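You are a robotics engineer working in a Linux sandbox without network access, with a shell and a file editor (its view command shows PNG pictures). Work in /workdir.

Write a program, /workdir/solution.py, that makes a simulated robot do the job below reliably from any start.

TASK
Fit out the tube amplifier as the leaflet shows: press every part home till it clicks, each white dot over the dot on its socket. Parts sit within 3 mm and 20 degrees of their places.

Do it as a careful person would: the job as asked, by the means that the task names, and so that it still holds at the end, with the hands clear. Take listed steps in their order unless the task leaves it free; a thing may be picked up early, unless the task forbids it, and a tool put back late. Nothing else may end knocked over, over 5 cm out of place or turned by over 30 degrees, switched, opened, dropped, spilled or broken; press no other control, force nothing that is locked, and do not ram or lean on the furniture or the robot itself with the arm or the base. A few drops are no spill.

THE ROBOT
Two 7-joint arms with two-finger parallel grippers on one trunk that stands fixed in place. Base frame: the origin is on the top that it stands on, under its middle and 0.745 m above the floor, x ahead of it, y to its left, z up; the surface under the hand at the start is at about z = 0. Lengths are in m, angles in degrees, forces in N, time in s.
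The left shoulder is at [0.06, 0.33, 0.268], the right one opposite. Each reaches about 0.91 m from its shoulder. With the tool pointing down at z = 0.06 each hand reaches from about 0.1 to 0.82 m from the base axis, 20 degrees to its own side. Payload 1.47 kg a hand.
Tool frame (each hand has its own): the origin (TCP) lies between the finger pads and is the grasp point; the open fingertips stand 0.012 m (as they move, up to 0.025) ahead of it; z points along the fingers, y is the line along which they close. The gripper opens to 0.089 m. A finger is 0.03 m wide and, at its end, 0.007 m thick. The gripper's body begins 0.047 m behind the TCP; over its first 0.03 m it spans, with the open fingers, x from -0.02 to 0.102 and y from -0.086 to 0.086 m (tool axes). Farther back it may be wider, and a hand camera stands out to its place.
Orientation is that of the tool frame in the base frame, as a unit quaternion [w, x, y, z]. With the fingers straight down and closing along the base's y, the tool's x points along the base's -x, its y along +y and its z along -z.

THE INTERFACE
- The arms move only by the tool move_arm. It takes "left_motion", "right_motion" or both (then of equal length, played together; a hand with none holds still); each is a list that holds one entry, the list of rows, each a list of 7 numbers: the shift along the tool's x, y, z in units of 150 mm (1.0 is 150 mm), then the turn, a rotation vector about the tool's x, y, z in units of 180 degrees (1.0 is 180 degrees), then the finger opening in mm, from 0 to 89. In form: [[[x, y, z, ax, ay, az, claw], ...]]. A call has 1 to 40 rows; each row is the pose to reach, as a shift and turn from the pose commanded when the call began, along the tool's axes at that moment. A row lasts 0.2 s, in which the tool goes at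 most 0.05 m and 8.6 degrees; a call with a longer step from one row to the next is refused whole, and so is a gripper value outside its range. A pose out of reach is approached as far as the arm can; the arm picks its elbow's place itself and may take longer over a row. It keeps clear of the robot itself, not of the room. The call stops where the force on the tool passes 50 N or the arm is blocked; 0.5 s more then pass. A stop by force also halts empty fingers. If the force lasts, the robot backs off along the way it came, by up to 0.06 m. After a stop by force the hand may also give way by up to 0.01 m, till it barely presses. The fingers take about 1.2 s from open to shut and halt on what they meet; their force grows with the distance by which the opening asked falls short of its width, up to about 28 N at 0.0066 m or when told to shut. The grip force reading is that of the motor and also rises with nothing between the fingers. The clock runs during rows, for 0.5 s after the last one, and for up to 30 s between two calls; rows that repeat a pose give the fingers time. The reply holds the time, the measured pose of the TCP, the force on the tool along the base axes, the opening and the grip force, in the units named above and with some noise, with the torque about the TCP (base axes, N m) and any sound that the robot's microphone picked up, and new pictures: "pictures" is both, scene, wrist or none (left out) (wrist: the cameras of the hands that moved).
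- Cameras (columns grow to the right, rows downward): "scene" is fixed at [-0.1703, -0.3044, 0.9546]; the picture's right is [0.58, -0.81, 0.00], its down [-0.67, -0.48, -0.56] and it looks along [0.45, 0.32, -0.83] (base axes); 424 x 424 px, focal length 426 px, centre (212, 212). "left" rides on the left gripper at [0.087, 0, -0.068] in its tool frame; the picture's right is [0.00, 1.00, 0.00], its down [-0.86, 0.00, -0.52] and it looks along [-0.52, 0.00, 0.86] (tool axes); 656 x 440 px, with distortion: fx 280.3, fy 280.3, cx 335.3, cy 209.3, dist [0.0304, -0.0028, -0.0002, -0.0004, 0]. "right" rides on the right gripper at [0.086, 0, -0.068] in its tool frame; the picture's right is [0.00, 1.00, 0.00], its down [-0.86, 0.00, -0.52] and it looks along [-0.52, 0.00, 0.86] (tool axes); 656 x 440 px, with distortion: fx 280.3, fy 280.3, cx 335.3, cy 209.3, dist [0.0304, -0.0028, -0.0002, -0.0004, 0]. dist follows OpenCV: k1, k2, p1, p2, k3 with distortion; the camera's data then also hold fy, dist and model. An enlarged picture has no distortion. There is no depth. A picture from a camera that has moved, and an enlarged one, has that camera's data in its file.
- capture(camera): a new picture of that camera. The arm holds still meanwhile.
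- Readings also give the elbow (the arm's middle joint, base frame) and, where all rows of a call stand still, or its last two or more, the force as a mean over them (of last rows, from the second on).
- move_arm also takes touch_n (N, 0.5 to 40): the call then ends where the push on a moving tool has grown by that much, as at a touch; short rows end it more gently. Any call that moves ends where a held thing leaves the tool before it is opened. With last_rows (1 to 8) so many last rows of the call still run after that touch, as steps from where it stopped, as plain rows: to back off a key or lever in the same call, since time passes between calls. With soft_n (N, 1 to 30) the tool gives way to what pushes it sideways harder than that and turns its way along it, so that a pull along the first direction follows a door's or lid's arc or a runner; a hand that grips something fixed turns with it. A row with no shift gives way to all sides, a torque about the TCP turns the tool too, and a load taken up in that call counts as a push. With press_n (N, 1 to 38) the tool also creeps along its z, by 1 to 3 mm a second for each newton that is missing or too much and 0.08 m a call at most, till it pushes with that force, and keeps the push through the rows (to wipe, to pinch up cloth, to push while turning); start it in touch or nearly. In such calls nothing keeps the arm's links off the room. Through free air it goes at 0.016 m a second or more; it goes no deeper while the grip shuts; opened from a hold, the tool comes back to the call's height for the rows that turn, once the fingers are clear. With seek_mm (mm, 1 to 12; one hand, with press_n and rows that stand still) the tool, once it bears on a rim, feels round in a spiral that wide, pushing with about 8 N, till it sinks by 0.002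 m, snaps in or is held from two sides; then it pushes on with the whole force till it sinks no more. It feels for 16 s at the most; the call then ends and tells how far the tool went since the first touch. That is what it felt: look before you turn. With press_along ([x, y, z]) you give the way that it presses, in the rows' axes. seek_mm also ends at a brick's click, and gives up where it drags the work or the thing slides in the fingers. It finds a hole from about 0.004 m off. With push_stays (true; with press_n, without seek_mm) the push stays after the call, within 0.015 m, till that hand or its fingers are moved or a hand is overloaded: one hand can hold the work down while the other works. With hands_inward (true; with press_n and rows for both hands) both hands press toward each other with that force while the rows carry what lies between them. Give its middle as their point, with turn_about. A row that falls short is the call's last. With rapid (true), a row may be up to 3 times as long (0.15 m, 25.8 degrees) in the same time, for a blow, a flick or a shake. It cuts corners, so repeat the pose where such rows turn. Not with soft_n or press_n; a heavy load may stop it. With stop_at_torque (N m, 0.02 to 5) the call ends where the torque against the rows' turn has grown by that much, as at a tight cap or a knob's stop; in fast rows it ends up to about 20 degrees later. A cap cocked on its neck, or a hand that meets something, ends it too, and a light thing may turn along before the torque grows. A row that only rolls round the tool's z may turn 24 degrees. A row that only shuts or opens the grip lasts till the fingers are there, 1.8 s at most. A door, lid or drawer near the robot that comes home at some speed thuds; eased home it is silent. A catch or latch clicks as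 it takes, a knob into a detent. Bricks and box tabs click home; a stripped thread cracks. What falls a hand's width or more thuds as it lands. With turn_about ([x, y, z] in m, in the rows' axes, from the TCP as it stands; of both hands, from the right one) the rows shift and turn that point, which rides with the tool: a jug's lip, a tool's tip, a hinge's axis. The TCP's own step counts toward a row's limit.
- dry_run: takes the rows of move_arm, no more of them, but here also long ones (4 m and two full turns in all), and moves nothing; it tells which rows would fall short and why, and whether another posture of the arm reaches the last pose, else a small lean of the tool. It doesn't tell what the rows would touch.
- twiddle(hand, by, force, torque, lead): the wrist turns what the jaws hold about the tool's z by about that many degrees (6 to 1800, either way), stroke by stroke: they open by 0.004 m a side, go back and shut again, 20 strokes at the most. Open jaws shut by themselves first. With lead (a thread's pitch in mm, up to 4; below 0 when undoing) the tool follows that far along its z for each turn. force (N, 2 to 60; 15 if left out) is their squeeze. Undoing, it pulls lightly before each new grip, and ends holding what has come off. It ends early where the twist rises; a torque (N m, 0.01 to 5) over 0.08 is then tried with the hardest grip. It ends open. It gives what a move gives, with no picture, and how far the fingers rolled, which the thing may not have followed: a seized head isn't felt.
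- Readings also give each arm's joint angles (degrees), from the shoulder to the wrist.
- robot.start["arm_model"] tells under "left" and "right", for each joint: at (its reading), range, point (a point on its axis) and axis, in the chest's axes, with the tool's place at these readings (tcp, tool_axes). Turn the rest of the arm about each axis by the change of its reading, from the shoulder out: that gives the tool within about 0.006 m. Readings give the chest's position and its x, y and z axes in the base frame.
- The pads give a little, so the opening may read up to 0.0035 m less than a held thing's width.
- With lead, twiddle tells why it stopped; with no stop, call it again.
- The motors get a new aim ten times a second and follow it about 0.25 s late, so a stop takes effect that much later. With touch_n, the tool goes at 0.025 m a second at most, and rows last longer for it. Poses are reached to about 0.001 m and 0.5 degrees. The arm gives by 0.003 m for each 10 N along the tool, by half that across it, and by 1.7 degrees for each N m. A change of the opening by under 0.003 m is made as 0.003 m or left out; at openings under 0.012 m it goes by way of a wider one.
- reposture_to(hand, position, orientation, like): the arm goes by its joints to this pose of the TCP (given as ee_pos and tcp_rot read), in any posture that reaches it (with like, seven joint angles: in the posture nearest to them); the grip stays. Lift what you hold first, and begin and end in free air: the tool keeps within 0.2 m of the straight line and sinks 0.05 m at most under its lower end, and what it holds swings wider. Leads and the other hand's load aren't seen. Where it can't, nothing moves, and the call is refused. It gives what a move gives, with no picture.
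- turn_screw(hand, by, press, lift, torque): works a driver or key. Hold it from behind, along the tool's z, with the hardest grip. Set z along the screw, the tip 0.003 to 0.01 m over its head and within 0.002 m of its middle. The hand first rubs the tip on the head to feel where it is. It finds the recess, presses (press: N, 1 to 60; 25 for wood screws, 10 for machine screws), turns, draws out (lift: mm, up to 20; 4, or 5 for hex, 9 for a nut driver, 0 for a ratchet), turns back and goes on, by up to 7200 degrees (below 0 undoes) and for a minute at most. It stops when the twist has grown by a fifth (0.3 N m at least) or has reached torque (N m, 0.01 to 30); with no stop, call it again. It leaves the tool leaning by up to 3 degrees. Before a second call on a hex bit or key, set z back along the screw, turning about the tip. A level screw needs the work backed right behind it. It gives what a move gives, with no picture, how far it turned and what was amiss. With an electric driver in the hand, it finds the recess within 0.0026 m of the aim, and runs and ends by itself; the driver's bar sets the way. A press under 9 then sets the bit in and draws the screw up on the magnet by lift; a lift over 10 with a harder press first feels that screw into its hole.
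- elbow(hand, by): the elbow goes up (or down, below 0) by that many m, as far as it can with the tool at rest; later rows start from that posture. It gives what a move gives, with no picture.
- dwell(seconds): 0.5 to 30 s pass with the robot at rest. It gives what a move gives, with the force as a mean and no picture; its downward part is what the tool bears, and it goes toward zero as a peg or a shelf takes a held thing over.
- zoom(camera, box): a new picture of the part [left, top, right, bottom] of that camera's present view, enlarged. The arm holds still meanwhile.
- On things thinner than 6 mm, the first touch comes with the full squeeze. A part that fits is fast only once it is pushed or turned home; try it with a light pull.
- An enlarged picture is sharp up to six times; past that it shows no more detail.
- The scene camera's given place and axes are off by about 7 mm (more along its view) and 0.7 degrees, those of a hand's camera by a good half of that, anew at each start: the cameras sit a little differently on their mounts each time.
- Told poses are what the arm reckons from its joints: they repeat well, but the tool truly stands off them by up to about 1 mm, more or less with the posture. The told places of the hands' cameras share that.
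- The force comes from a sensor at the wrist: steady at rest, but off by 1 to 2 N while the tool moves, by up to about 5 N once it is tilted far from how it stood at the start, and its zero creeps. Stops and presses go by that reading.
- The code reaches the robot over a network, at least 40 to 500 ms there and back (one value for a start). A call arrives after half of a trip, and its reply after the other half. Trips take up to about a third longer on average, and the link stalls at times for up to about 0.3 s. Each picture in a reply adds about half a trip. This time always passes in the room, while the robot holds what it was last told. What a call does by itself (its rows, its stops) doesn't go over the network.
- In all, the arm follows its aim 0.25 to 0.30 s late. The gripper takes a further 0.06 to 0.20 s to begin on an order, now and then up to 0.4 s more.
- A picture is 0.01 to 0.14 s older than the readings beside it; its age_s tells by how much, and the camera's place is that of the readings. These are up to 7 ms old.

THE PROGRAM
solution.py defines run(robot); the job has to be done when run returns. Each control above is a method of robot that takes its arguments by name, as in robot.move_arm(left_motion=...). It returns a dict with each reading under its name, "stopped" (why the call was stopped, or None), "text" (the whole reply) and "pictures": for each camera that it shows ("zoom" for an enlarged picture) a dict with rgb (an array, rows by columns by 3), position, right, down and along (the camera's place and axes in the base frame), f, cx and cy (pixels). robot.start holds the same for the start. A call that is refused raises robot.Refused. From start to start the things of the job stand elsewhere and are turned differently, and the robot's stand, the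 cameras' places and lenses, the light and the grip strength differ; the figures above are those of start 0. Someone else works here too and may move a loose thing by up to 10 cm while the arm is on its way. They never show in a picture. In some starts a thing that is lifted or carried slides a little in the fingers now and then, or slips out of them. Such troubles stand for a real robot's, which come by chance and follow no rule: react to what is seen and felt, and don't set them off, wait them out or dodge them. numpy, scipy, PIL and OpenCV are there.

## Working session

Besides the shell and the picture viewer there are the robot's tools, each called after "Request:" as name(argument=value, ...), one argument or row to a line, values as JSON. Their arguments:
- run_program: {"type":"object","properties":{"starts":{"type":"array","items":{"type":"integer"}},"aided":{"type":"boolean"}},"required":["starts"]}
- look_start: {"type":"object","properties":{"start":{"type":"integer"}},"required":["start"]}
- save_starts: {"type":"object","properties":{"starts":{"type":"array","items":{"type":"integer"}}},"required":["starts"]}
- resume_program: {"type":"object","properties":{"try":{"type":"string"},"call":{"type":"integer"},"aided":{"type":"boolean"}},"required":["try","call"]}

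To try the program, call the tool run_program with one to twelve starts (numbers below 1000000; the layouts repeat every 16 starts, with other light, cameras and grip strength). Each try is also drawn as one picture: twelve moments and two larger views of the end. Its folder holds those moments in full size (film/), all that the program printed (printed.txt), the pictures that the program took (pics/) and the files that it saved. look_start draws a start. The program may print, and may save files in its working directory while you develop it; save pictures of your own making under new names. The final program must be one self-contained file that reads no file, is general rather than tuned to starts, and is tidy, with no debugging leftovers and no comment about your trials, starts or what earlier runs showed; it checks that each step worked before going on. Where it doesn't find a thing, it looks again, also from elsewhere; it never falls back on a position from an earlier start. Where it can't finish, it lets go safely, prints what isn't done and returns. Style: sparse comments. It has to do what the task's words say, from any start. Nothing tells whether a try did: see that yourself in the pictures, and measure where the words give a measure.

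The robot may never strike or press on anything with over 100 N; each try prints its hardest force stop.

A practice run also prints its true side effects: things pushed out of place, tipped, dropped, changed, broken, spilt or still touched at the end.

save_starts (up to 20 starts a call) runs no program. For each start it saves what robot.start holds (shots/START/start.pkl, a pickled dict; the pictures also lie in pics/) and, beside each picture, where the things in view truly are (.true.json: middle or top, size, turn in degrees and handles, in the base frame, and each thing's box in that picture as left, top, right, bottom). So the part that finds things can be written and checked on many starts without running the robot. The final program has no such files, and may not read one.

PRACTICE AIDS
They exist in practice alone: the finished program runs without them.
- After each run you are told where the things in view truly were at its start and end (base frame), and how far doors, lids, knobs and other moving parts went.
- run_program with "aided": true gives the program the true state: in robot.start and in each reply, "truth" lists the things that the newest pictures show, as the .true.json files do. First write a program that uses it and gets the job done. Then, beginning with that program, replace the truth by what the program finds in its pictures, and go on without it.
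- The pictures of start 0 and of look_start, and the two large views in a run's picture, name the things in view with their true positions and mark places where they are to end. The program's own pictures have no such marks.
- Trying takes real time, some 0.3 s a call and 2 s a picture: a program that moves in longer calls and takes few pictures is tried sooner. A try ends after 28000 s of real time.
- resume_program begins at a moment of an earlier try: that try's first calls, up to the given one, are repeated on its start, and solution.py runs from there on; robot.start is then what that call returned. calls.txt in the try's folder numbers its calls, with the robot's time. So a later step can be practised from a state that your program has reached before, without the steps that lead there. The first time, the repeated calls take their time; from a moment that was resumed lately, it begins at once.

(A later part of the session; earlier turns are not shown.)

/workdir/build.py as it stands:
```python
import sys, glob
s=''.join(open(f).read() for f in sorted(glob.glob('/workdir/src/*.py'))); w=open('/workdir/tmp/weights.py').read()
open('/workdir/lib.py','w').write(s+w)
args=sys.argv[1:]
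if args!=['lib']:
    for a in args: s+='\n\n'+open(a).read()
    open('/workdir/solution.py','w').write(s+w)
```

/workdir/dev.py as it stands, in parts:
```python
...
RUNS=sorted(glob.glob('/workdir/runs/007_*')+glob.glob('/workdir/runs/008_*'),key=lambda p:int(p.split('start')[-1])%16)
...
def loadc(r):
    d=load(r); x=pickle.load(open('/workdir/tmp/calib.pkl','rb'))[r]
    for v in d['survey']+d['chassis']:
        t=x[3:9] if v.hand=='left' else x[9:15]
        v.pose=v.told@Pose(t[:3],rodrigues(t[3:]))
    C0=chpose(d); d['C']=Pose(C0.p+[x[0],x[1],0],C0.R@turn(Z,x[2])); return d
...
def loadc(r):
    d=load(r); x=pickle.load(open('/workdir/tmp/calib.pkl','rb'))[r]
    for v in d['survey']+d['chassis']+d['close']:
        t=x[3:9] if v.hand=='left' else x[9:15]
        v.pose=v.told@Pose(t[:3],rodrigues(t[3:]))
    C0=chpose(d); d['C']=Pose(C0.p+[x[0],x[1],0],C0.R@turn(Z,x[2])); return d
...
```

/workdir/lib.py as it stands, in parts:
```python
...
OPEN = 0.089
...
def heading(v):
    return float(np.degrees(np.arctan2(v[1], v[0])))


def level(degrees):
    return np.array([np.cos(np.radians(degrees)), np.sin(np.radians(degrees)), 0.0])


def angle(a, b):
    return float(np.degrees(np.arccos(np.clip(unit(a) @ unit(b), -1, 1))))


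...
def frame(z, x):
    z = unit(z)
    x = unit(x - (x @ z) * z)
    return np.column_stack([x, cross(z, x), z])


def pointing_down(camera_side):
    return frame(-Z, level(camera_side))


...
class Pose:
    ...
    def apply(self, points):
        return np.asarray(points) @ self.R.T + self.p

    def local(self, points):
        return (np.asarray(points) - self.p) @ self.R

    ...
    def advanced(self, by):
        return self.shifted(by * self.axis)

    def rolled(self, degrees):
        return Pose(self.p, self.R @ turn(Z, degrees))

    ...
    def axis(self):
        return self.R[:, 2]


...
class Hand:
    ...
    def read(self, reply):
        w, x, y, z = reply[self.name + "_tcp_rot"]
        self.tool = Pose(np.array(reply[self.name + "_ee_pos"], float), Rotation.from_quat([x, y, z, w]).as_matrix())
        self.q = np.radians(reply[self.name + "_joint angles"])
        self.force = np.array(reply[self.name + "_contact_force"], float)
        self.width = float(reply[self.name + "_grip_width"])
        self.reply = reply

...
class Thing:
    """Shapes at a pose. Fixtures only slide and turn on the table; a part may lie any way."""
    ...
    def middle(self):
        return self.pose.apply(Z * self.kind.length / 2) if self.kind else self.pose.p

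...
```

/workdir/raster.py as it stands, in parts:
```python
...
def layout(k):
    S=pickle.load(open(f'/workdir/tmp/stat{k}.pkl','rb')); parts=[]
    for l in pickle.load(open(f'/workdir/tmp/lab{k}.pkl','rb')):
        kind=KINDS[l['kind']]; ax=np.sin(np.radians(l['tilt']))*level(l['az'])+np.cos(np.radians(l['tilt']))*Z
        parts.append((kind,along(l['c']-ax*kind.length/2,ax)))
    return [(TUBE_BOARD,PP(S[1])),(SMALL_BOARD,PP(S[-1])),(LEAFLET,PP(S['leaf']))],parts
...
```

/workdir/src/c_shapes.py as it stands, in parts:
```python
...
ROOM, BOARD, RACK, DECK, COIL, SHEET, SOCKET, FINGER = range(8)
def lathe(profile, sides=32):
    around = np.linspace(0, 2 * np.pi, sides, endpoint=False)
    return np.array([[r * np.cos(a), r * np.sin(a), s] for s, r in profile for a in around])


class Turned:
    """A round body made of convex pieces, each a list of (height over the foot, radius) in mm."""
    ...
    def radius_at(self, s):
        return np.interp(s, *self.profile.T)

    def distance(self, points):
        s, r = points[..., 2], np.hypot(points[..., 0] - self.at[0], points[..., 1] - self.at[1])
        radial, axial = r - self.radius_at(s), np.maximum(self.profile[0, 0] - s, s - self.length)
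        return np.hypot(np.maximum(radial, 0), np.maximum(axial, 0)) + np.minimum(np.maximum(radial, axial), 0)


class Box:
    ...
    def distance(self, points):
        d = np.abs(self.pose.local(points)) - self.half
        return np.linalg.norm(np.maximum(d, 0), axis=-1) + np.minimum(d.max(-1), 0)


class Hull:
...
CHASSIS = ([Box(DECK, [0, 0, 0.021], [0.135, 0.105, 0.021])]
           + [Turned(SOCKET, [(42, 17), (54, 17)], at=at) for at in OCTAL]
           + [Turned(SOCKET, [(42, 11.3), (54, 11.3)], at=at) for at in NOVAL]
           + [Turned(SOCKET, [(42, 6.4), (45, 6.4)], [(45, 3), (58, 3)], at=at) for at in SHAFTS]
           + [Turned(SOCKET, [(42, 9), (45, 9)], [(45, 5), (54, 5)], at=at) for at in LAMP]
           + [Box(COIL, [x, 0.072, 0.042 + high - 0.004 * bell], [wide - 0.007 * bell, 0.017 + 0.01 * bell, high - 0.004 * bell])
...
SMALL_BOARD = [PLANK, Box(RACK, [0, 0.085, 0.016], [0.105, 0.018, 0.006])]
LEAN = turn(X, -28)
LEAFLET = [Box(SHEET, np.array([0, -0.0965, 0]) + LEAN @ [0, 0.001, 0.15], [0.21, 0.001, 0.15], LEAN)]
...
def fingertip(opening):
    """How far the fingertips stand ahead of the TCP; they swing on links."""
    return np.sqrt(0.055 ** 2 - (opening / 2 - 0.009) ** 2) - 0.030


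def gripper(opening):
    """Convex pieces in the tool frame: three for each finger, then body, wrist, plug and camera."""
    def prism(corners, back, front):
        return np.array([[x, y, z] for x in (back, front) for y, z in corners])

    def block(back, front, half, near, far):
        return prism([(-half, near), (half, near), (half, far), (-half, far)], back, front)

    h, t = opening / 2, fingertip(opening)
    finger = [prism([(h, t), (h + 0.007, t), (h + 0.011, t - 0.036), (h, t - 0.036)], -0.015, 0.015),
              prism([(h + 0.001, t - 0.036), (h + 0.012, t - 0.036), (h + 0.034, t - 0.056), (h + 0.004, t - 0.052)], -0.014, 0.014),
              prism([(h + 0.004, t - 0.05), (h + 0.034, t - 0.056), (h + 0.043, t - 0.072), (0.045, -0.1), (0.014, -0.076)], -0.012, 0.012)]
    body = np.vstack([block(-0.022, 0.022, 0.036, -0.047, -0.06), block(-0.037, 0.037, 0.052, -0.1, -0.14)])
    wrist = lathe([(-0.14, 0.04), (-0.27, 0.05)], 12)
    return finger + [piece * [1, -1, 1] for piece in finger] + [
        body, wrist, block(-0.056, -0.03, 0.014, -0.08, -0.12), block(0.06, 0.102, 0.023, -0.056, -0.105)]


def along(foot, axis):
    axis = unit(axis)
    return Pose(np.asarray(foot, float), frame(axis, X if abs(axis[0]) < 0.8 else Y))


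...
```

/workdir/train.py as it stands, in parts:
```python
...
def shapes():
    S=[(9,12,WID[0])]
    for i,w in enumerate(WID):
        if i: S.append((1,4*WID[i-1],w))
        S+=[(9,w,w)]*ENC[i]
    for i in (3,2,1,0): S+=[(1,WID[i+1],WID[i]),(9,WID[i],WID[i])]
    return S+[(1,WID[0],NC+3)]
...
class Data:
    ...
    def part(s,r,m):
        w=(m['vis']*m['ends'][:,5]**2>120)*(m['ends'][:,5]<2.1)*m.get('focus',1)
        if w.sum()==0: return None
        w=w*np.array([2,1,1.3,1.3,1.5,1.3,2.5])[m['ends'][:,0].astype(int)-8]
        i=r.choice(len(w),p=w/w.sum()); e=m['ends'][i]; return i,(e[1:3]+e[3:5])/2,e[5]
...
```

```bash
cd /workdir && export OMP_NUM_THREADS=1; python3 - <<'E'
s=open('src/c_shapes.py').read()
a=s.index("def gripper(opening)"); b=s.index("def along(")
s=s[:a]+'''def gripper(opening):
    """Eight-cornered pieces in the tool frame: three for each finger, then body, wrist, plug and camera."""
    def link(half, *corners):
        return np.array([[x, y, z] for x in (-half, half) for y, z in corners])

    def block(*faces):
        return np.array([[x, y, z] for z, back, front, half in faces for x in (back, front) for y in (-half, half)])

    h, t = opening / 2, fingertip(opening)
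    finger = [link(0.015, (h, t), (h + 0.007, t), (h, t - 0.036), (h + 0.011, t - 0.036)),
              link(0.014, (h + 0.001, t - 0.036), (h + 0.012, t - 0.036), (h + 0.004, t - 0.052), (h + 0.034, t - 0.056)),
              link(0.012, (h + 0.004, t - 0.052), (h + 0.038, t - 0.056), (0.014, -0.076), (h / 2 + 0.046, -0.098))]
    return finger + [piece * [1, -1, 1] for piece in finger] + [
        block((-0.047, -0.022, 0.022, 0.036), (-0.1, -0.037, 0.037, 0.052)),
        block((-0.1, -0.037, 0.037, 0.052), (-0.27, -0.048, 0.048, 0.048)),
        block((-0.08, -0.056, -0.03, 0.014), (-0.12, -0.056, -0.03, 0.014)),
        block((-0.056, 0.06, 0.102, 0.023), (-0.105, 0.06, 0.102, 0.023))]


'''+s[b:]
s=s.replace('''LEAN = turn''','''PEDESTAL = [Turned(ROOM, [(0, 64), (25, 64), (30, 52), (330, 60)])]
LEAN = turn''')
open('src/c_shapes.py','w').write(s)
E
cat > src/e_grips.py <<'E'


# ---------------------------------------------------------------- grips

CROWN, WAIST, SHIFT = "crown", "waist", "shift"


@functools.lru_cache(None)
def skin(millimetres):
    """Points all over the gripper at that opening, closest on the fingertips."""
    points = []
    for piece in gripper(min(millimetres / 1000, OPEN)):
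        corners, spacing = piece.reshape(2, 2, 2, 3), 0.005 if piece[:, 2].max() > 0 else 0.011
        counts = [2 + int(np.linalg.norm(np.diff(corners, axis=k), axis=-1).max() / spacing) for k in range(3)]
        grid = np.einsum("ia,jb,kc,abcd->ijkd", *[np.linspace([1, 0], [0, 1], n) for n in counts], corners)
        outer = np.ones(counts, bool)
        outer[1:-1, 1:-1, 1:-1] = False
        points.append(grid[outer])
    return np.vstack(points)


def body(opening, held=None):
    """Points on the gripper and on what it holds, in the tool frame."""
    points = skin(round(1000 * opening))
    if held is None:
        return points
    heights = np.linspace(0, held.kind.length, 12)
    return np.vstack([points, held.pose.apply(lathe(zip(heights, held.kind.radius_at(heights)), 12))])


def gripper_at(tool, opening):
    return Thing([Hull(piece) for piece in gripper(opening)], tool)


class Clutter:
    """Things to keep clear of, with the table under them."""

    def __init__(self, things, table=0.0):
        self.table = table
        self.shapes = [(thing.pose, shape) for thing in things for shape in thing.shapes]
        corners = [pose.apply(shape.corners) for pose, shape in self.shapes]
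        self.low, self.high = (np.reshape([end(c, 0) for c in corners], (-1, 3)) for end in (np.min, np.max))

    def distances(self, points, enough):
        least = np.minimum(points[:, 2] - self.table, enough)
        low, high = self.low - enough, self.high + enough
        for i in np.nonzero(np.all((low < points.max(0)) & (high > points.min(0)), 1))[0]:
            near = np.nonzero(np.all((points > low[i]) & (points < high[i]), 1))[0]
            pose, shape = self.shapes[i]
            least[near] = np.minimum(least[near], shape.distance(pose.local(points[near])))
        return least

    def clearance(self, points, poses, enough=0.01):
        least = enough
        for pose in poses:
            least = min(least, self.distances(pose.apply(points), enough).min())
            if least < 0:
                break
        return least


def tightness(clearance, wanted=0.004):
    return np.inf if clearance < 0.0008 else 4 * max(0.0, 1 - clearance / wanted) ** 2


def cheapest(options, surcharge, limit=np.inf):
    """Of (cost, option) pairs, the one that is cheapest with its surcharge, which is only reckoned where it matters."""
    best, choice = limit, None
    for cost, option in sorted(options, key=lambda pair: pair[0]):
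        if cost >= best:
            break
        total = cost + surcharge(option)
        if total < best:
            best, choice = total, option
    return best, choice


@dataclass
class Grip:
    """A tool pose in the part's frame. CROWN serves to press it home, WAIST to hand it over, SHIFT to lay it elsewhere."""
    use: str
    tool: Pose
    width: float
    opening: float

    def approach(self, part):
        tool = part @ self.tool
        return [tool.advanced(-back) for back in (0, 0.008, 0.02, 0.035, 0.06)]


def with_openings(cost, use, tool, width):
    return [(cost + extra, Grip(use, tool, width, width + play))
            for play, extra in ((0.016, 0), (0.01, 0.3), (0.006, 1.2)) if width + play <= OPEN]


def crown_grips(kind, yaws):
    for (short, cost), yaw in itertools.product(((0, 0), (0.003, 0.7)), yaws):
        tip = kind.reach + short
        width = 2 * kind.radius_at(np.linspace(tip, tip + 0.036, 19)).max()
        yield from with_openings(cost, CROWN, Pose(Z * (tip + fingertip(width)), pointing_down(yaw)), width)


def side_grips(part, use, waists, pitches, rolls):
    """Grips across the part; the pitch leans the hand toward the part's top, the roll round its axis."""
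    kind, up = part.kind, heading(part.pose.R[2])
    heights = np.arange(0.0005, kind.length, 0.001)
    radii = kind.radius_at(heights)
    for (rank, waist), pitch, bite in itertools.product(enumerate(waists), pitches, (0.009, 0.006, 0.0035, 0.001, -0.002)):
        across, ahead = np.outer([np.cos(np.radians(pitch)), -np.sin(np.radians(pitch))], heights - waist)
        padded = (np.abs(across) < 0.015) & (ahead < bite - 0.0015)
        if padded.sum() < 5:
            continue
        width = 2 * radii[padded].max()
        touching = padded & (radii > width / 2 - 0.0015)
        hold = np.sum(np.minimum(bite - ahead[touching], 0.006)) / 0.006
        if hold < 4:
            continue
        cost = 0.2 * rank + 6 / hold + 0.015 * abs(pitch)
        for roll, flipped in itertools.product(rolls, (0, 1)):
            R = frame(-level(up + roll) - np.tan(np.radians(pitch)) * Z, Z if flipped else -Z)
            tool = Pose(Z * waist, R).advanced(bite - fingertip(width))
            yield from with_openings(cost + 0.02 * abs(roll) + 0.6 * flipped * (use == WAIST), use, tool, width)


def end_grips(part):
    """Grips from end to end, for a part with no room at its sides."""
    kind, up = part.kind, heading(part.pose.R[2])
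    for roll, aside, bite, flipped in itertools.product((0, 15, -15, 30, -30), (0, 0.005, -0.005, 0.009, -0.009),
                                                        (0.008, 0.005), (1, -1)):
        R = frame(-level(up + roll), flipped * level(up + roll + 90))
        tool = Pose(Z * kind.length / 2 + aside * R[:, 0], R).advanced(bite - fingertip(kind.length))
        yield from with_openings(0.02 * abs(roll) + 60 * abs(aside) + 0.004 / bite, SHIFT, tool, kind.length)


def grips_for(part):
    """All ways to take a part up, each with its cost."""
    kind, leans = part.kind, (0, 12, -12, 25, -25, 40, -40)
    if part.tilt < 45:
        grips = list(crown_grips(kind, range(0, 360, 15)))
        if part.tilt < 15:
            return grips
    else:
        grips = []
    if not kind.waists:
        rolls = leans[:5] if part.tilt < 150 else range(0, 360, 30)
        return grips + [(2 + cost + 0.04 * abs(angle(grip.tool.axis, -Z) - max(part.tilt - 30, 0)), grip)
                        for cost, grip in side_grips(part, SHIFT, (0.008, 0.004, 0.012), (-60, -30, 0, 15, 30, 40), rolls)]
    grips += side_grips(part, WAIST, kind.waists, leans, leans)
    anywhere = np.arange(kind.length + 0.007, -0.008, -0.007)
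    anywhere = anywhere[np.argsort(np.abs(anywhere - kind.length / 2))]
    spare = itertools.chain(end_grips(part), side_grips(part, SHIFT, anywhere, leans[:5:2] + leans[3:4], leans[:5]))
    return grips + [(3 + cost, grip) for cost, grip in spare]


def crown_beside(kind, giver, width):
    """Grips on the crown that stay clear of a hand on the waist; giver is that hand's pose in the part's frame."""
    other = Clutter([gripper_at(giver, width), gripper_at(giver, width + 0.016)], table=-1)
    for quarter in range(4):
        options = crown_grips(kind, [heading(giver.axis) + 90 * quarter])
        cost, grip = cheapest(options, lambda g: tightness(other.clearance(body(g.opening), g.approach(Pose()))))
        if grip:
            yield cost + 0.5 * (quarter % 2 == 0), grip


def best_grip(part, others, reach=lambda poses: 0.0):
    """The grip with the best hold that has room, can be handed on and is in reach."""
    clutter, handovers = Clutter(others), {}

    def surcharge(grip):
        poses = grip.approach(part.pose)
        cost = tightness(min(clutter.clearance(body(grip.width), poses[:1]),
                             clutter.clearance(body(grip.opening), poses)))
        if cost < np.inf and grip.use == WAIST:
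            key = tuple(np.round([grip.tool.p[2], *grip.tool.R[2]], 3))
            if key not in handovers:
                handovers[key] = min([c for c, _ in crown_beside(part.kind, grip.tool, grip.width)] + [np.inf])
            cost += handovers[key]
        return cost + reach(poses) if cost < np.inf else cost

    return cheapest([(cost, grip) for cost, grip in grips_for(part) if (part.pose @ grip.tool).axis[2] < -0.65], surcharge)
E
python3 build.py lib; cat > tmp/plan.py <<'E'
import sys; sys.path.insert(0,'/workdir')
from raster import *; import time
for k in map(int,sys.argv[1:]):
    d=loadc(RUNS[k]); fx,parts=layout(k)
    things=[Thing(s,P) for s,P in fx+[(CHASSIS,d['C'])]]+[Thing(PEDESTAL,Pose(np.array([.06,y,0]))) for y in(.33,-.33)]
    parts=sorted([Thing([kd],P) for kd,P in parts],key=lambda t:t.kind.label); out=[]
    for i,p in enumerate(parts):
        others=things+parts[i+1:]
        t=time.process_time(); c,g=best_grip(p,others); t=time.process_time()-t
        if c>1.2 or t>1.5:
            if g is None: print(k,p.kind.name,p.middle.round(2),'NONE',round(t,1)); continue
            T=p.pose@g.tool; cl=Clutter(others).clearance(body(g.opening),g.approach(p.pose))
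            print(k,p.kind.name,p.middle.round(2),f'tilt {p.tilt:.0f} cost {c:.1f} {g.use} lean {angle(T.axis,-Z):.0f} pitch {90-angle(g.tool.axis,-Z):.0f} flip {g.tool.R[2,0]:.1f} s {g.tool.p[2]*1000:.0f} w {g.width*1000:.0f} open {g.opening*1000:.0f} clear {cl*1000:.1f} t {t:.1f}')
E
python3 tmp/plan.py $(seq 0 15); tail -2 tmp/train4.log
```

```text
0 capacitor [0.36 0.29 0.02] tilt 90 cost 1.9 waist lean 0 pitch 0 flip -1.0 s 12 w 32 open 42 clear 3.4 t 2.8
0 small tube [ 0.37 -0.12  0.02] tilt 90 cost 2.2 waist lean 17 pitch 12 flip -1.0 s 12 w 21 open 37 clear 2.5 t 3.0
1 small tube [ 0.46 -0.    0.01] tilt 90 cost 5.4 shift lean 0 pitch 0 flip 0.0 s 28 w 57 open 63 clear 2.7 t 8.3
1 small tube [ 0.39 -0.12  0.02] tilt 90 cost 4.3 shift lean 0 pitch 0 flip 0.0 s 28 w 57 open 73 clear 4.3 t 4.8
1 knob [ 0.18 -0.28  0.01] tilt 34 cost 7.4 shift lean 23 pitch 40 flip -0.8 s 26 w 25 open 41 clear 3.6 t 0.8
2 capacitor [0.55 0.19 0.02] tilt 90 cost 4.6 shift lean 25 pitch 25 flip -0.9 s 59 w 32 open 48 clear 3.6 t 6.6
2 small tube [ 0.46 -0.3   0.02] tilt 90 cost 2.2 waist lean 17 pitch -12 flip -1.0 s 8 w 21 open 37 clear 2.1 t 2.7
2 small tube [ 0.42 -0.23  0.02] tilt 90 cost 1.3 waist lean 12 pitch 12 flip -1.0 s 11 w 21 open 31 clear 3.8 t 0.8
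2 small tube [ 0.47 -0.25  0.02] tilt 90 cost 1.8 waist lean 12 pitch 12 flip -1.0 s 11 w 21 open 31 clear 2.5 t 2.1
2 knob [ 0.19 -0.37  0.01] tilt 33 cost 8.0 shift lean 23 pitch 40 flip -0.8 s 26 w 25 open 41 clear 3.5 t 0.8
3 capacitor [0.38 0.43 0.03] tilt 90 cost 1.9 waist lean 0 pitch 0 flip -1.0 s 28 w 32 open 48 clear 3.1 t 1.9
3 small tube [ 0.32 -0.32  0.02] tilt 90 cost 3.6 shift lean 0 pitch 0 flip -1.0 s 36 w 21 open 37 clear 5.5 t 3.6
3 small tube [ 0.32 -0.27  0.02] tilt 90 cost 3.6 shift lean 0 pitch 0 flip -1.0 s 36 w 21 open 37 clear 5.8 t 3.4
3 knob [ 0.22 -0.07  0.01] tilt 87 cost 3.6 shift lean 27 pitch 30 flip -0.9 s 16 w 25 open 41 clear 5.1 t 0.2
3 knob [ 0.19 -0.27  0.01] tilt 33 cost 8.0 shift lean 23 pitch 40 flip -0.8 s 26 w 25 open 41 clear 3.5 t 0.8
3 pilot jewel [0.14 0.42 0.01] tilt 90 cost 3.7 shift lean 0 pitch 0 flip 1.0 s 8 w 19 open 35 clear 4.2 t 0.2
4 small tube [0.29 0.01 0.01] tilt 90 cost 5.9 shift lean 15 pitch 0 flip -0.0 s 28 w 57 open 73 clear 3.1 t 11.1
4 shield [ 0.32 -0.3   0.02] tilt 90 cost 1.3 waist lean 17 pitch 12 flip -1.0 s 16 w 28 open 44 clear 2.8 t 1.1
4 knob [ 0.13 -0.11  0.01] tilt 87 cost 3.6 shift lean 27 pitch 30 flip -0.9 s 16 w 25 open 41 clear 5.1 t 0.1
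5 small tube [ 0.46 -0.06  0.02] tilt 90 cost 6.6 shift lean 28 pitch 25 flip -0.9 s 40 w 21 open 27 clear 2.7 t 11.0
6 small tube [ 0.36 -0.11  0.02] tilt 66 cost 3.8 shift lean 1 pitch 25 flip 0.9 s 38 w 21 open 37 clear 4.3 t 5.2
7 power tube [0.33 0.24 0.03] tilt 91 cost 4.5 waist lean 24 pitch -25 flip -0.9 s 5 w 19 open 35 clear 0.9 t 8.0
7 small tube [ 0.35 -0.16  0.02] tilt 70 cost 3.9 shift lean 5 pitch 25 flip -0.9 s 39 w 21 open 37 clear 4.7 t 5.5
7 small tube [ 0.25 -0.28  0.02] tilt 90 cost 1.8 waist lean 0 pitch 0 flip -1.0 s 17 w 21 open 37 clear 4.6 t 1.6
8 power tube [0.22 0.09 0.02] NONE 21.8
8 small tube [ 0.34 -0.35  0.02] tilt 90 cost 4.2 shift lean 0 pitch 0 flip 0.0 s 28 w 57 open 73 clear 2.8 t 4.0
8 small tube [ 0.27 -0.16  0.01] tilt 90 cost 2.0 waist lean 12 pitch 0 flip -1.0 s 12 w 21 open 31 clear 2.1 t 2.4
8 shield [ 0.42 -0.46  0.02] tilt 91 cost 1.4 waist lean 12 pitch 0 flip -1.0 s 20 w 28 open 44 clear 4.8 t 1.3
8 shield [ 0.18 -0.17  0.01] tilt 90 cost 3.7 shift lean 12 pitch 0 flip 1.0 s 29 w 28 open 44 clear 3.4 t 9.3
9 power tube [0.45 0.28 0.02] tilt 92 cost 4.1 shift lean 12 pitch 0 flip -1.0 s 60 w 28 open 44 clear 3.4 t 10.8
9 capacitor [0.38 0.37 0.03] tilt 90 cost 1.9 waist lean 0 pitch 0 flip -1.0 s 28 w 32 open 48 clear 3.1 t 2.7
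9 small tube [ 0.46 -0.06  0.02] tilt 90 cost 2.7 waist lean 40 pitch -40 flip -0.8 s -5 w 13 open 23 clear 2.9 t 4.0
9 small tube [ 0.39 -0.27  0.02] tilt 90 cost 4.7 shift lean 0 pitch 0 flip -1.0 s 50 w 21 open 37 clear 4.2 t 4.5
9 knob [ 0.19 -0.01  0.01] tilt 87 cost 4.9 shift lean 17 pitch 15 flip -1.0 s 10 w 25 open 41 clear 3.1 t 1.4
10 power tube [0.32 0.22 0.02] tilt 91 cost 7.0 shift lean 12 pitch 0 flip -1.0 s 95 w 28 open 44 clear 2.9 t 15.6
10 capacitor [0.33 0.34 0.03] tilt 90 cost 4.5 shift lean 30 pitch 0 flip 0.0 s 36 w 71 open 87 clear 5.3 t 5.6
10 small tube [ 0.34 -0.19  0.02] tilt 90 cost 3.8 shift lean 0 pitch 0 flip 0.0 s 28 w 57 open 73 clear 4.5 t 6.5
10 small tube [ 0.4  -0.39  0.02] tilt 90 cost 4.8 shift lean 0 pitch 0 flip 0.0 s 28 w 57 open 67 clear 3.2 t 4.7
10 small tube [ 0.41 -0.32  0.02] tilt 90 cost 1.5 waist lean 0 pitch 0 flip -1.0 s 7 w 21 open 31 clear 2.5 t 0.8
11 power tube [0.41 0.24 0.02] tilt 91 cost 1.2 waist lean 13 pitch 12 flip -1.0 s 36 w 31 open 47 clear 2.9 t 1.0
11 capacitor [0.33 0.5  0.03] tilt 90 cost 1.9 waist lean 0 pitch 0 flip -1.0 s 28 w 32 open 48 clear 3.1 t 2.1
11 capacitor [0.32 0.4  0.03] tilt 90 cost 3.8 waist lean 17 pitch -12 flip -1.0 s 7 w 19 open 25 clear 3.0 t 4.7
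11 small tube [ 0.41 -0.25  0.02] tilt 90 cost 3.2 waist lean 40 pitch -40 flip -0.8 s -5 w 13 open 29 clear 2.1 t 3.6
11 small tube [ 0.33 -0.28  0.02] tilt 90 cost 5.0 shift lean 0 pitch 0 flip -1.0 s 50 w 21 open 31 clear 4.0 t 5.2
11 small tube [ 0.45 -0.16  0.01] tilt 90 cost 3.1 waist lean 12 pitch 0 flip -1.0 s 12 w 21 open 37 clear 0.9 t 4.0
12 rectifier tube [0.19 0.39 0.03] tilt 87 cost 1.3 waist lean 3 pitch 0 flip -1.0 s 34 w 34 open 44 clear 4.9 t 0.7
12 power tube [0.43 0.24 0.02] tilt 92 cost 2.5 waist lean 16 pitch -12 flip -1.0 s 44 w 28 open 38 clear 2.8 t 6.1
12 small tube [ 0.4  -0.33  0.02] tilt 90 cost 3.2 waist lean 40 pitch -40 flip -0.8 s -5 w 13 open 29 clear 2.1 t 2.3
12 small tube [ 0.25 -0.07  0.02] tilt 90 cost 3.7 shift lean 0 pitch 0 flip -1.0 s 36 w 21 open 37 clear 3.3 t 7.1
12 pilot jewel [0.13 0.42 0.01] NONE 0.1
13 small tube [ 0.38 -0.16  0.02] tilt 90 cost 4.2 shift lean 0 pitch 0 flip -1.0 s 43 w 21 open 37 clear 3.4 t 5.6
13 small tube [ 0.38 -0.31  0.02] NONE 7.9
13 shield [ 0.45 -0.29  0.02] tilt 90 cost 1.7 waist lean 12 pitch 0 flip -1.0 s 20 w 28 open 44 clear 4.5 t 1.2
14 power tube [0.38 0.39 0.03] tilt 91 cost 3.4 waist lean 27 pitch -25 flip -0.9 s 5 w 19 open 29 clear 2.1 t 5.1
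14 capacitor [0.34 0.17 0.02] tilt 90 cost 4.3 shift lean 15 pitch 0 flip 0.0 s 36 w 71 open 87 clear 5.7 t 11.1
14 small tube [ 0.34 -0.08  0.01] tilt 90 cost 4.1 shift lean 0 pitch 0 flip 0.0 s 28 w 57 open 73 clear 3.0 t 6.9
15 power tube [0.38 0.24 0.02] tilt 91 cost 4.9 waist lean 27 pitch -25 flip -0.9 s 5 w 19 open 25 clear 1.6 t 7.7
15 small tube [ 0.38 -0.19  0.01] tilt 90 cost 1.2 waist lean 12 pitch 0 flip -1.0 s 12 w 21 open 37 clear 2.7 t 0.7
15 shield [ 0.54 -0.29  0.01] tilt 90 cost 3.7 shift lean 25 pitch 25 flip 0.9 s 38 w 28 open 44 clear 5.7 t 6.6
15 knob [ 0.18 -0.28  0.01] NONE 1.2
5500 [0.5108 0.1082 0.0803 0.0952] 513
6000 [0.5018 0.1072 0.0791 0.0932] 590
```

```bash
cd /workdir && export OMP_NUM_THREADS=1; python3 - <<'E'
s=open('src/e_grips.py').read()
a=s.index("@dataclass\nclass Grip")
s=s[:a]+'''@dataclass
class Grip:
    """A tool pose in the part's frame. CROWN serves to press it home, WAIST to hand it over, SHIFT to lay it elsewhere."""
    cost: float
    use: str
    tool: Pose
    width: float
    opening: float

    def approach(self, part):
        tool = part @ self.tool
        return [tool.advanced(-back) for back in (0.003, 0.01, 0.02, 0.035, 0.06)]


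def with_openings(cost, use, tool, width):
    return [Grip(cost + extra, use, tool, width, width + play)
            for play, extra in ((0.016, 0), (0.01, 0.3), (0.006, 1.2)) if width + play <= OPEN]


def crown_grips(kind, yaws):
    for (short, cost), yaw in itertools.product(((0, 0), (0.003, 0.7)), yaws):
        tip = kind.reach + short
        width = 2 * kind.radius_at(np.linspace(tip, tip + 0.036, 19)).max()
        yield from with_openings(cost, CROWN, Pose(Z * (tip + fingertip(width)), pointing_down(yaw)), width)


def side_grips(kind, use, waists, pitches, rolls):
    """Grips across the part, from its +x side. Pitches lean the hand toward its top, rolls round it; all carry costs."""
    heights = np.arange(0.0005, kind.length, 0.001)
    radii = kind.radius_at(heights)
    bites = {0.009: 0, 0.006: 0.05, 0.004: 0.25, 0.0028: 0.7, 0.001: 0.9, -0.001: 1.1}
    for waist, pitch, bite in itertools.product(waists, pitches, bites):
        cos, sin = level(pitch)[:2]
        across, deep = cos * (heights - waist), bite + sin * (heights - waist)
        padded = (np.abs(across) < 0.015) & (deep > 0.002)
        width = 2 * radii[padded].max(initial=0)
        hold = np.sum(np.minimum(deep / 0.005, 1)[padded & (radii > width / 2 - 0.0015)])
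        if hold < 3:
            continue
        cost = waists[waist] + pitches[pitch] + bites[bite] + 6 / hold + 2 * (width < 1.5 * kind.radius)
        for roll, flip in itertools.product(rolls, (1, -1)):
            R = frame(-cos * level(roll) - sin * Z, flip * (sin * level(roll) - cos * Z))
            tool = Pose(Z * waist, R).advanced(bite - fingertip(width))
            yield from with_openings(cost + rolls[roll] + 0.6 * (use == WAIST and flip < 0), use, tool, width)


def end_grips(kind):
    """Grips from end to end, for a part with no room at its sides."""
    for roll, aside, bite, flip in itertools.product((0, 15, -15, 30, -30), (0, 0.005, -0.005, 0.009, -0.009),
                                                     (0.008, 0.005), (1, -1)):
        R = frame(-level(roll), flip * level(roll + 90))
        tool = Pose(Z * kind.length / 2 + aside * R[:, 0], R).advanced(bite - fingertip(kind.length))
        yield from with_openings(3 + 0.02 * abs(roll) + 60 * abs(aside) + 0.004 / bite, SHIFT, tool, kind.length)


@functools.lru_cache(None)
def grips_for(kind, upright):
    """All ways to take up a part whose +x side faces up, with the corners of the fingertips and each approach."""
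    def leans(cost, *angles):
        return {sign * lean: cost * lean for lean in angles for sign in (1, -1)}

    grips = list(crown_grips(kind, range(0, 360, 15))) if upright else []
    if not kind.waists:
        pitches = {pitch: 3 + max(0, 30 - pitch) / 10 for pitch in (-60, -30, 0, 12, 22, 30, 40, 60, 75, 90)}
        rolls = leans(0.001, 0, 12, 25, 45, 68, 90, 112, 135, 158, 180)
        grips += side_grips(kind, SHIFT, dict.fromkeys((0.004, 0.008, 0.012), 0), pitches, rolls)
    elif not upright:
        waists = {waist: 0.2 * rank for rank, waist in enumerate(kind.waists)}
        grips += side_grips(kind, WAIST, waists, leans(0.015, 0, 12, 25), leans(0.02, 0, 7, 15, 25, 38))
        waists = {waist: 3 + 15 * abs(waist - kind.length / 2) for waist in np.linspace(-0.006, kind.length + 0.002, 8)}
        grips += side_grips(kind, SHIFT, waists, leans(0.015, 0, 20, 40), leans(0.02, 0, 10, 22))
        grips += end_grips(kind)
    corners = np.array(list(itertools.product(np.linspace(-0.015, 0.015, 4), (-0.007, -1e-6, 1e-6, 0.007))))
    tips = np.array([g.tool.apply(np.c_[corners + np.sign(corners) * [0, g.opening / 2], [fingertip(g.width)] * 16])
                     for g in grips])
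    return grips, tips, np.array([grip.tool.axis for grip in grips])


def crown_beside(kind, giver, width):
    """Grips on the crown that stay clear of a hand on the waist; giver is that hand's pose in the part's frame."""
    other = Clutter([gripper_at(giver, width), gripper_at(giver, width + 0.016)], table=-1)
    for quarter in range(4):
        options = [(grip.cost, grip) for grip in crown_grips(kind, [heading(giver.axis) + 90 * quarter])]
        cost, grip = cheapest(options, lambda g: tightness(other.clearance(body(g.opening), g.approach(Pose())), 0.007))
        if grip:
            yield cost + 0.5 * (quarter % 2 == 0), grip


def best_grip(part, others, reach=lambda poses: 0.0):
    """The grip with the best hold that has room, can be handed on and is in reach. Turns the part's x upward."""
    part.pose = part.pose.rolled(heading(part.pose.R[2]))
    grips, tips, ways = grips_for(part.kind, part.tilt < 15)
    clutter, handovers = Clutter(others), {}
    ways = ways @ part.pose.R.T
    steep = np.nonzero(ways[:, 2] < -0.68)[0]
    tips, ways = part.pose.apply(tips[steep]), ways[steep]
    under, beside = (clutter.distances((tips - back * ways[:, None]).reshape(-1, 3), 0.005).reshape(-1, 16).min(1)
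                     for back in (0, 0.003))
    options = [(grips[i].cost + tightness(room) / 2 + 0.7 * (1 + way[2]) + 0.2 * (gap < 0.002), grips[i])
               for i, gap, room, way in zip(steep, under, beside, ways) if gap > 0.0002]

    def surcharge(grip):
        cost = tightness(clutter.clearance(body(grip.opening), grip.approach(part.pose), 0.005)) / 2
        if cost < np.inf and grip.use == WAIST:
            key = tuple(np.round([grip.tool.p[2], *grip.tool.R[2]], 3))
            if key not in handovers:
                handovers[key] = min([c for c, _ in crown_beside(part.kind, grip.tool, grip.width)] + [np.inf])
            cost += handovers[key]
        return cost + reach(grip.approach(part.pose)) if cost < np.inf else cost

    return cheapest(options, surcharge, 12)
'''
open('src/e_grips.py','w').write(s)
E
sed -i 's/if c>1.2 or t>1.5/if c>2.2 or t>2.5/' tmp/plan.py; python3 build.py lib; python3 tmp/plan.py $(seq 0 15); tail -2 tmp/train4.log
```

```text
1 small tube [ 0.46 -0.    0.01] tilt 90 cost 4.7 shift lean 10 pitch 0 flip -1.0 s 50 w 21 open 37 clear 3.3 t 0.2
1 small tube [ 0.39 -0.12  0.02] tilt 90 cost 2.5 waist lean 15 pitch 0 flip -1.0 s 12 w 21 open 31 clear 2.4 t 0.1
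1 knob [ 0.18 -0.28  0.01] tilt 34 cost 3.8 shift lean 14 pitch 60 flip -0.5 s 26 w 25 open 41 clear 4.7 t 0.5
2 capacitor [0.55 0.19 0.02] tilt 90 cost 4.0 shift lean 20 pitch 20 flip 0.9 s 67 w 32 open 48 clear 7.8 t 0.1
2 knob [ 0.19 -0.37  0.01] tilt 33 cost 3.8 shift lean 13 pitch 60 flip -0.5 s 26 w 25 open 41 clear 4.4 t 0.0
3 small tube [ 0.32 -0.32  0.02] tilt 90 cost 3.5 shift lean 0 pitch 0 flip -1.0 s 40 w 21 open 37 clear 8.8 t 0.2
3 small tube [ 0.32 -0.27  0.02] tilt 90 cost 3.3 shift lean 0 pitch 0 flip -1.0 s 31 w 21 open 37 clear 3.8 t 0.1
3 knob [ 0.22 -0.07  0.01] tilt 87 cost 3.9 shift lean 27 pitch 30 flip -0.9 s 14 w 25 open 41 clear 5.1 t 0.0
3 knob [ 0.19 -0.27  0.01] tilt 33 cost 3.8 shift lean 13 pitch 60 flip -0.5 s 26 w 25 open 41 clear 4.8 t 0.0
3 pilot jewel [0.14 0.42 0.01] tilt 90 cost 5.4 shift lean 30 pitch 30 flip -0.9 s 16 w 19 open 35 clear 4.3 t 0.4
4 small tube [0.29 0.01 0.01] tilt 90 cost 4.5 shift lean 15 pitch 0 flip -0.0 s 28 w 57 open 73 clear 3.9 t 0.1
4 knob [ 0.13 -0.11  0.01] tilt 87 cost 3.9 shift lean 27 pitch 30 flip -0.9 s 14 w 25 open 41 clear 5.1 t 0.0
5 small tube [ 0.46 -0.06  0.02] tilt 90 cost 3.4 waist lean 15 pitch 0 flip -1.0 s 17 w 21 open 31 clear 3.2 t 0.2
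6 small tube [ 0.36 -0.11  0.02] tilt 66 cost 3.7 shift lean 4 pitch 20 flip 0.9 s 46 w 21 open 37 clear 5.8 t 0.1
7 small tube [ 0.35 -0.16  0.02] tilt 70 cost 3.8 shift lean 0 pitch 20 flip 0.9 s 38 w 21 open 37 clear 4.7 t 0.2
8 power tube [0.22 0.09 0.02] tilt 91 cost 11.2 shift lean 22 pitch 0 flip -1.0 s -6 w 19 open 25 clear 1.4 t 0.1
8 shield [ 0.18 -0.17  0.01] tilt 90 cost 3.3 waist lean 15 pitch 0 flip 1.0 s 28 w 28 open 44 clear 3.5 t 0.7
9 power tube [0.45 0.28 0.02] tilt 92 cost 3.8 shift lean 10 pitch 0 flip -1.0 s 68 w 28 open 44 clear 7.1 t 0.6
9 small tube [ 0.39 -0.27  0.02] tilt 90 cost 3.4 waist lean 15 pitch 0 flip -1.0 s 17 w 21 open 31 clear 3.1 t 0.2
9 knob [ 0.19 -0.01  0.01] tilt 87 cost 5.0 shift lean 19 pitch 22 flip -0.9 s 15 w 25 open 41 clear 2.0 t 0.1
10 small tube [ 0.34 -0.19  0.02] tilt 90 cost 3.7 shift lean 0 pitch 0 flip 0.0 s 28 w 57 open 73 clear 4.5 t 0.2
10 small tube [ 0.4  -0.39  0.02] tilt 90 cost 4.6 shift lean 0 pitch 0 flip 0.0 s 28 w 57 open 67 clear 3.2 t 0.1
11 small tube [ 0.33 -0.28  0.02] tilt 90 cost 4.1 waist lean 19 pitch 12 flip -1.0 s 17 w 21 open 31 clear 3.4 t 0.3
12 small tube [ 0.25 -0.07  0.02] tilt 90 cost 4.0 shift lean 0 pitch 0 flip -1.0 s 40 w 21 open 31 clear 2.8 t 0.1
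12 pilot jewel [0.13 0.42 0.01] tilt 0 cost 4.9 shift lean 15 pitch 75 flip -0.3 s 30 w 19 open 35 clear 2.3 t 0.1
13 small tube [ 0.38 -0.16  0.02] tilt 90 cost 3.2 waist lean 19 pitch 12 flip -1.0 s 12 w 21 open 31 clear 3.4 t 0.2
13 small tube [ 0.38 -0.31  0.02] tilt 90 cost 4.0 shift lean 0 pitch 0 flip 0.0 s 28 w 57 open 73 clear 3.6 t 0.1
14 capacitor [0.34 0.17 0.02] tilt 90 cost 4.1 shift lean 15 pitch 0 flip -0.0 s 36 w 71 open 87 clear 6.5 t 0.1
14 small tube [ 0.34 -0.08  0.01] tilt 90 cost 3.9 shift lean 0 pitch 0 flip 0.0 s 28 w 57 open 73 clear 3.0 t 0.1
15 shield [ 0.54 -0.29  0.01] tilt 90 cost 3.6 shift lean 0 pitch 0 flip 1.0 s 56 w 28 open 44 clear 5.8 t 1.6
15 knob [ 0.18 -0.28  0.01] tilt 33 cost 3.8 shift lean 13 pitch 60 flip -0.5 s 26 w 25 open 41 clear 4.7 t 0.0
6500 [0.5051 0.1039 0.0771 0.0881] 644
7000 [0.4933 0.1051 0.0756 0.0934] 701
```

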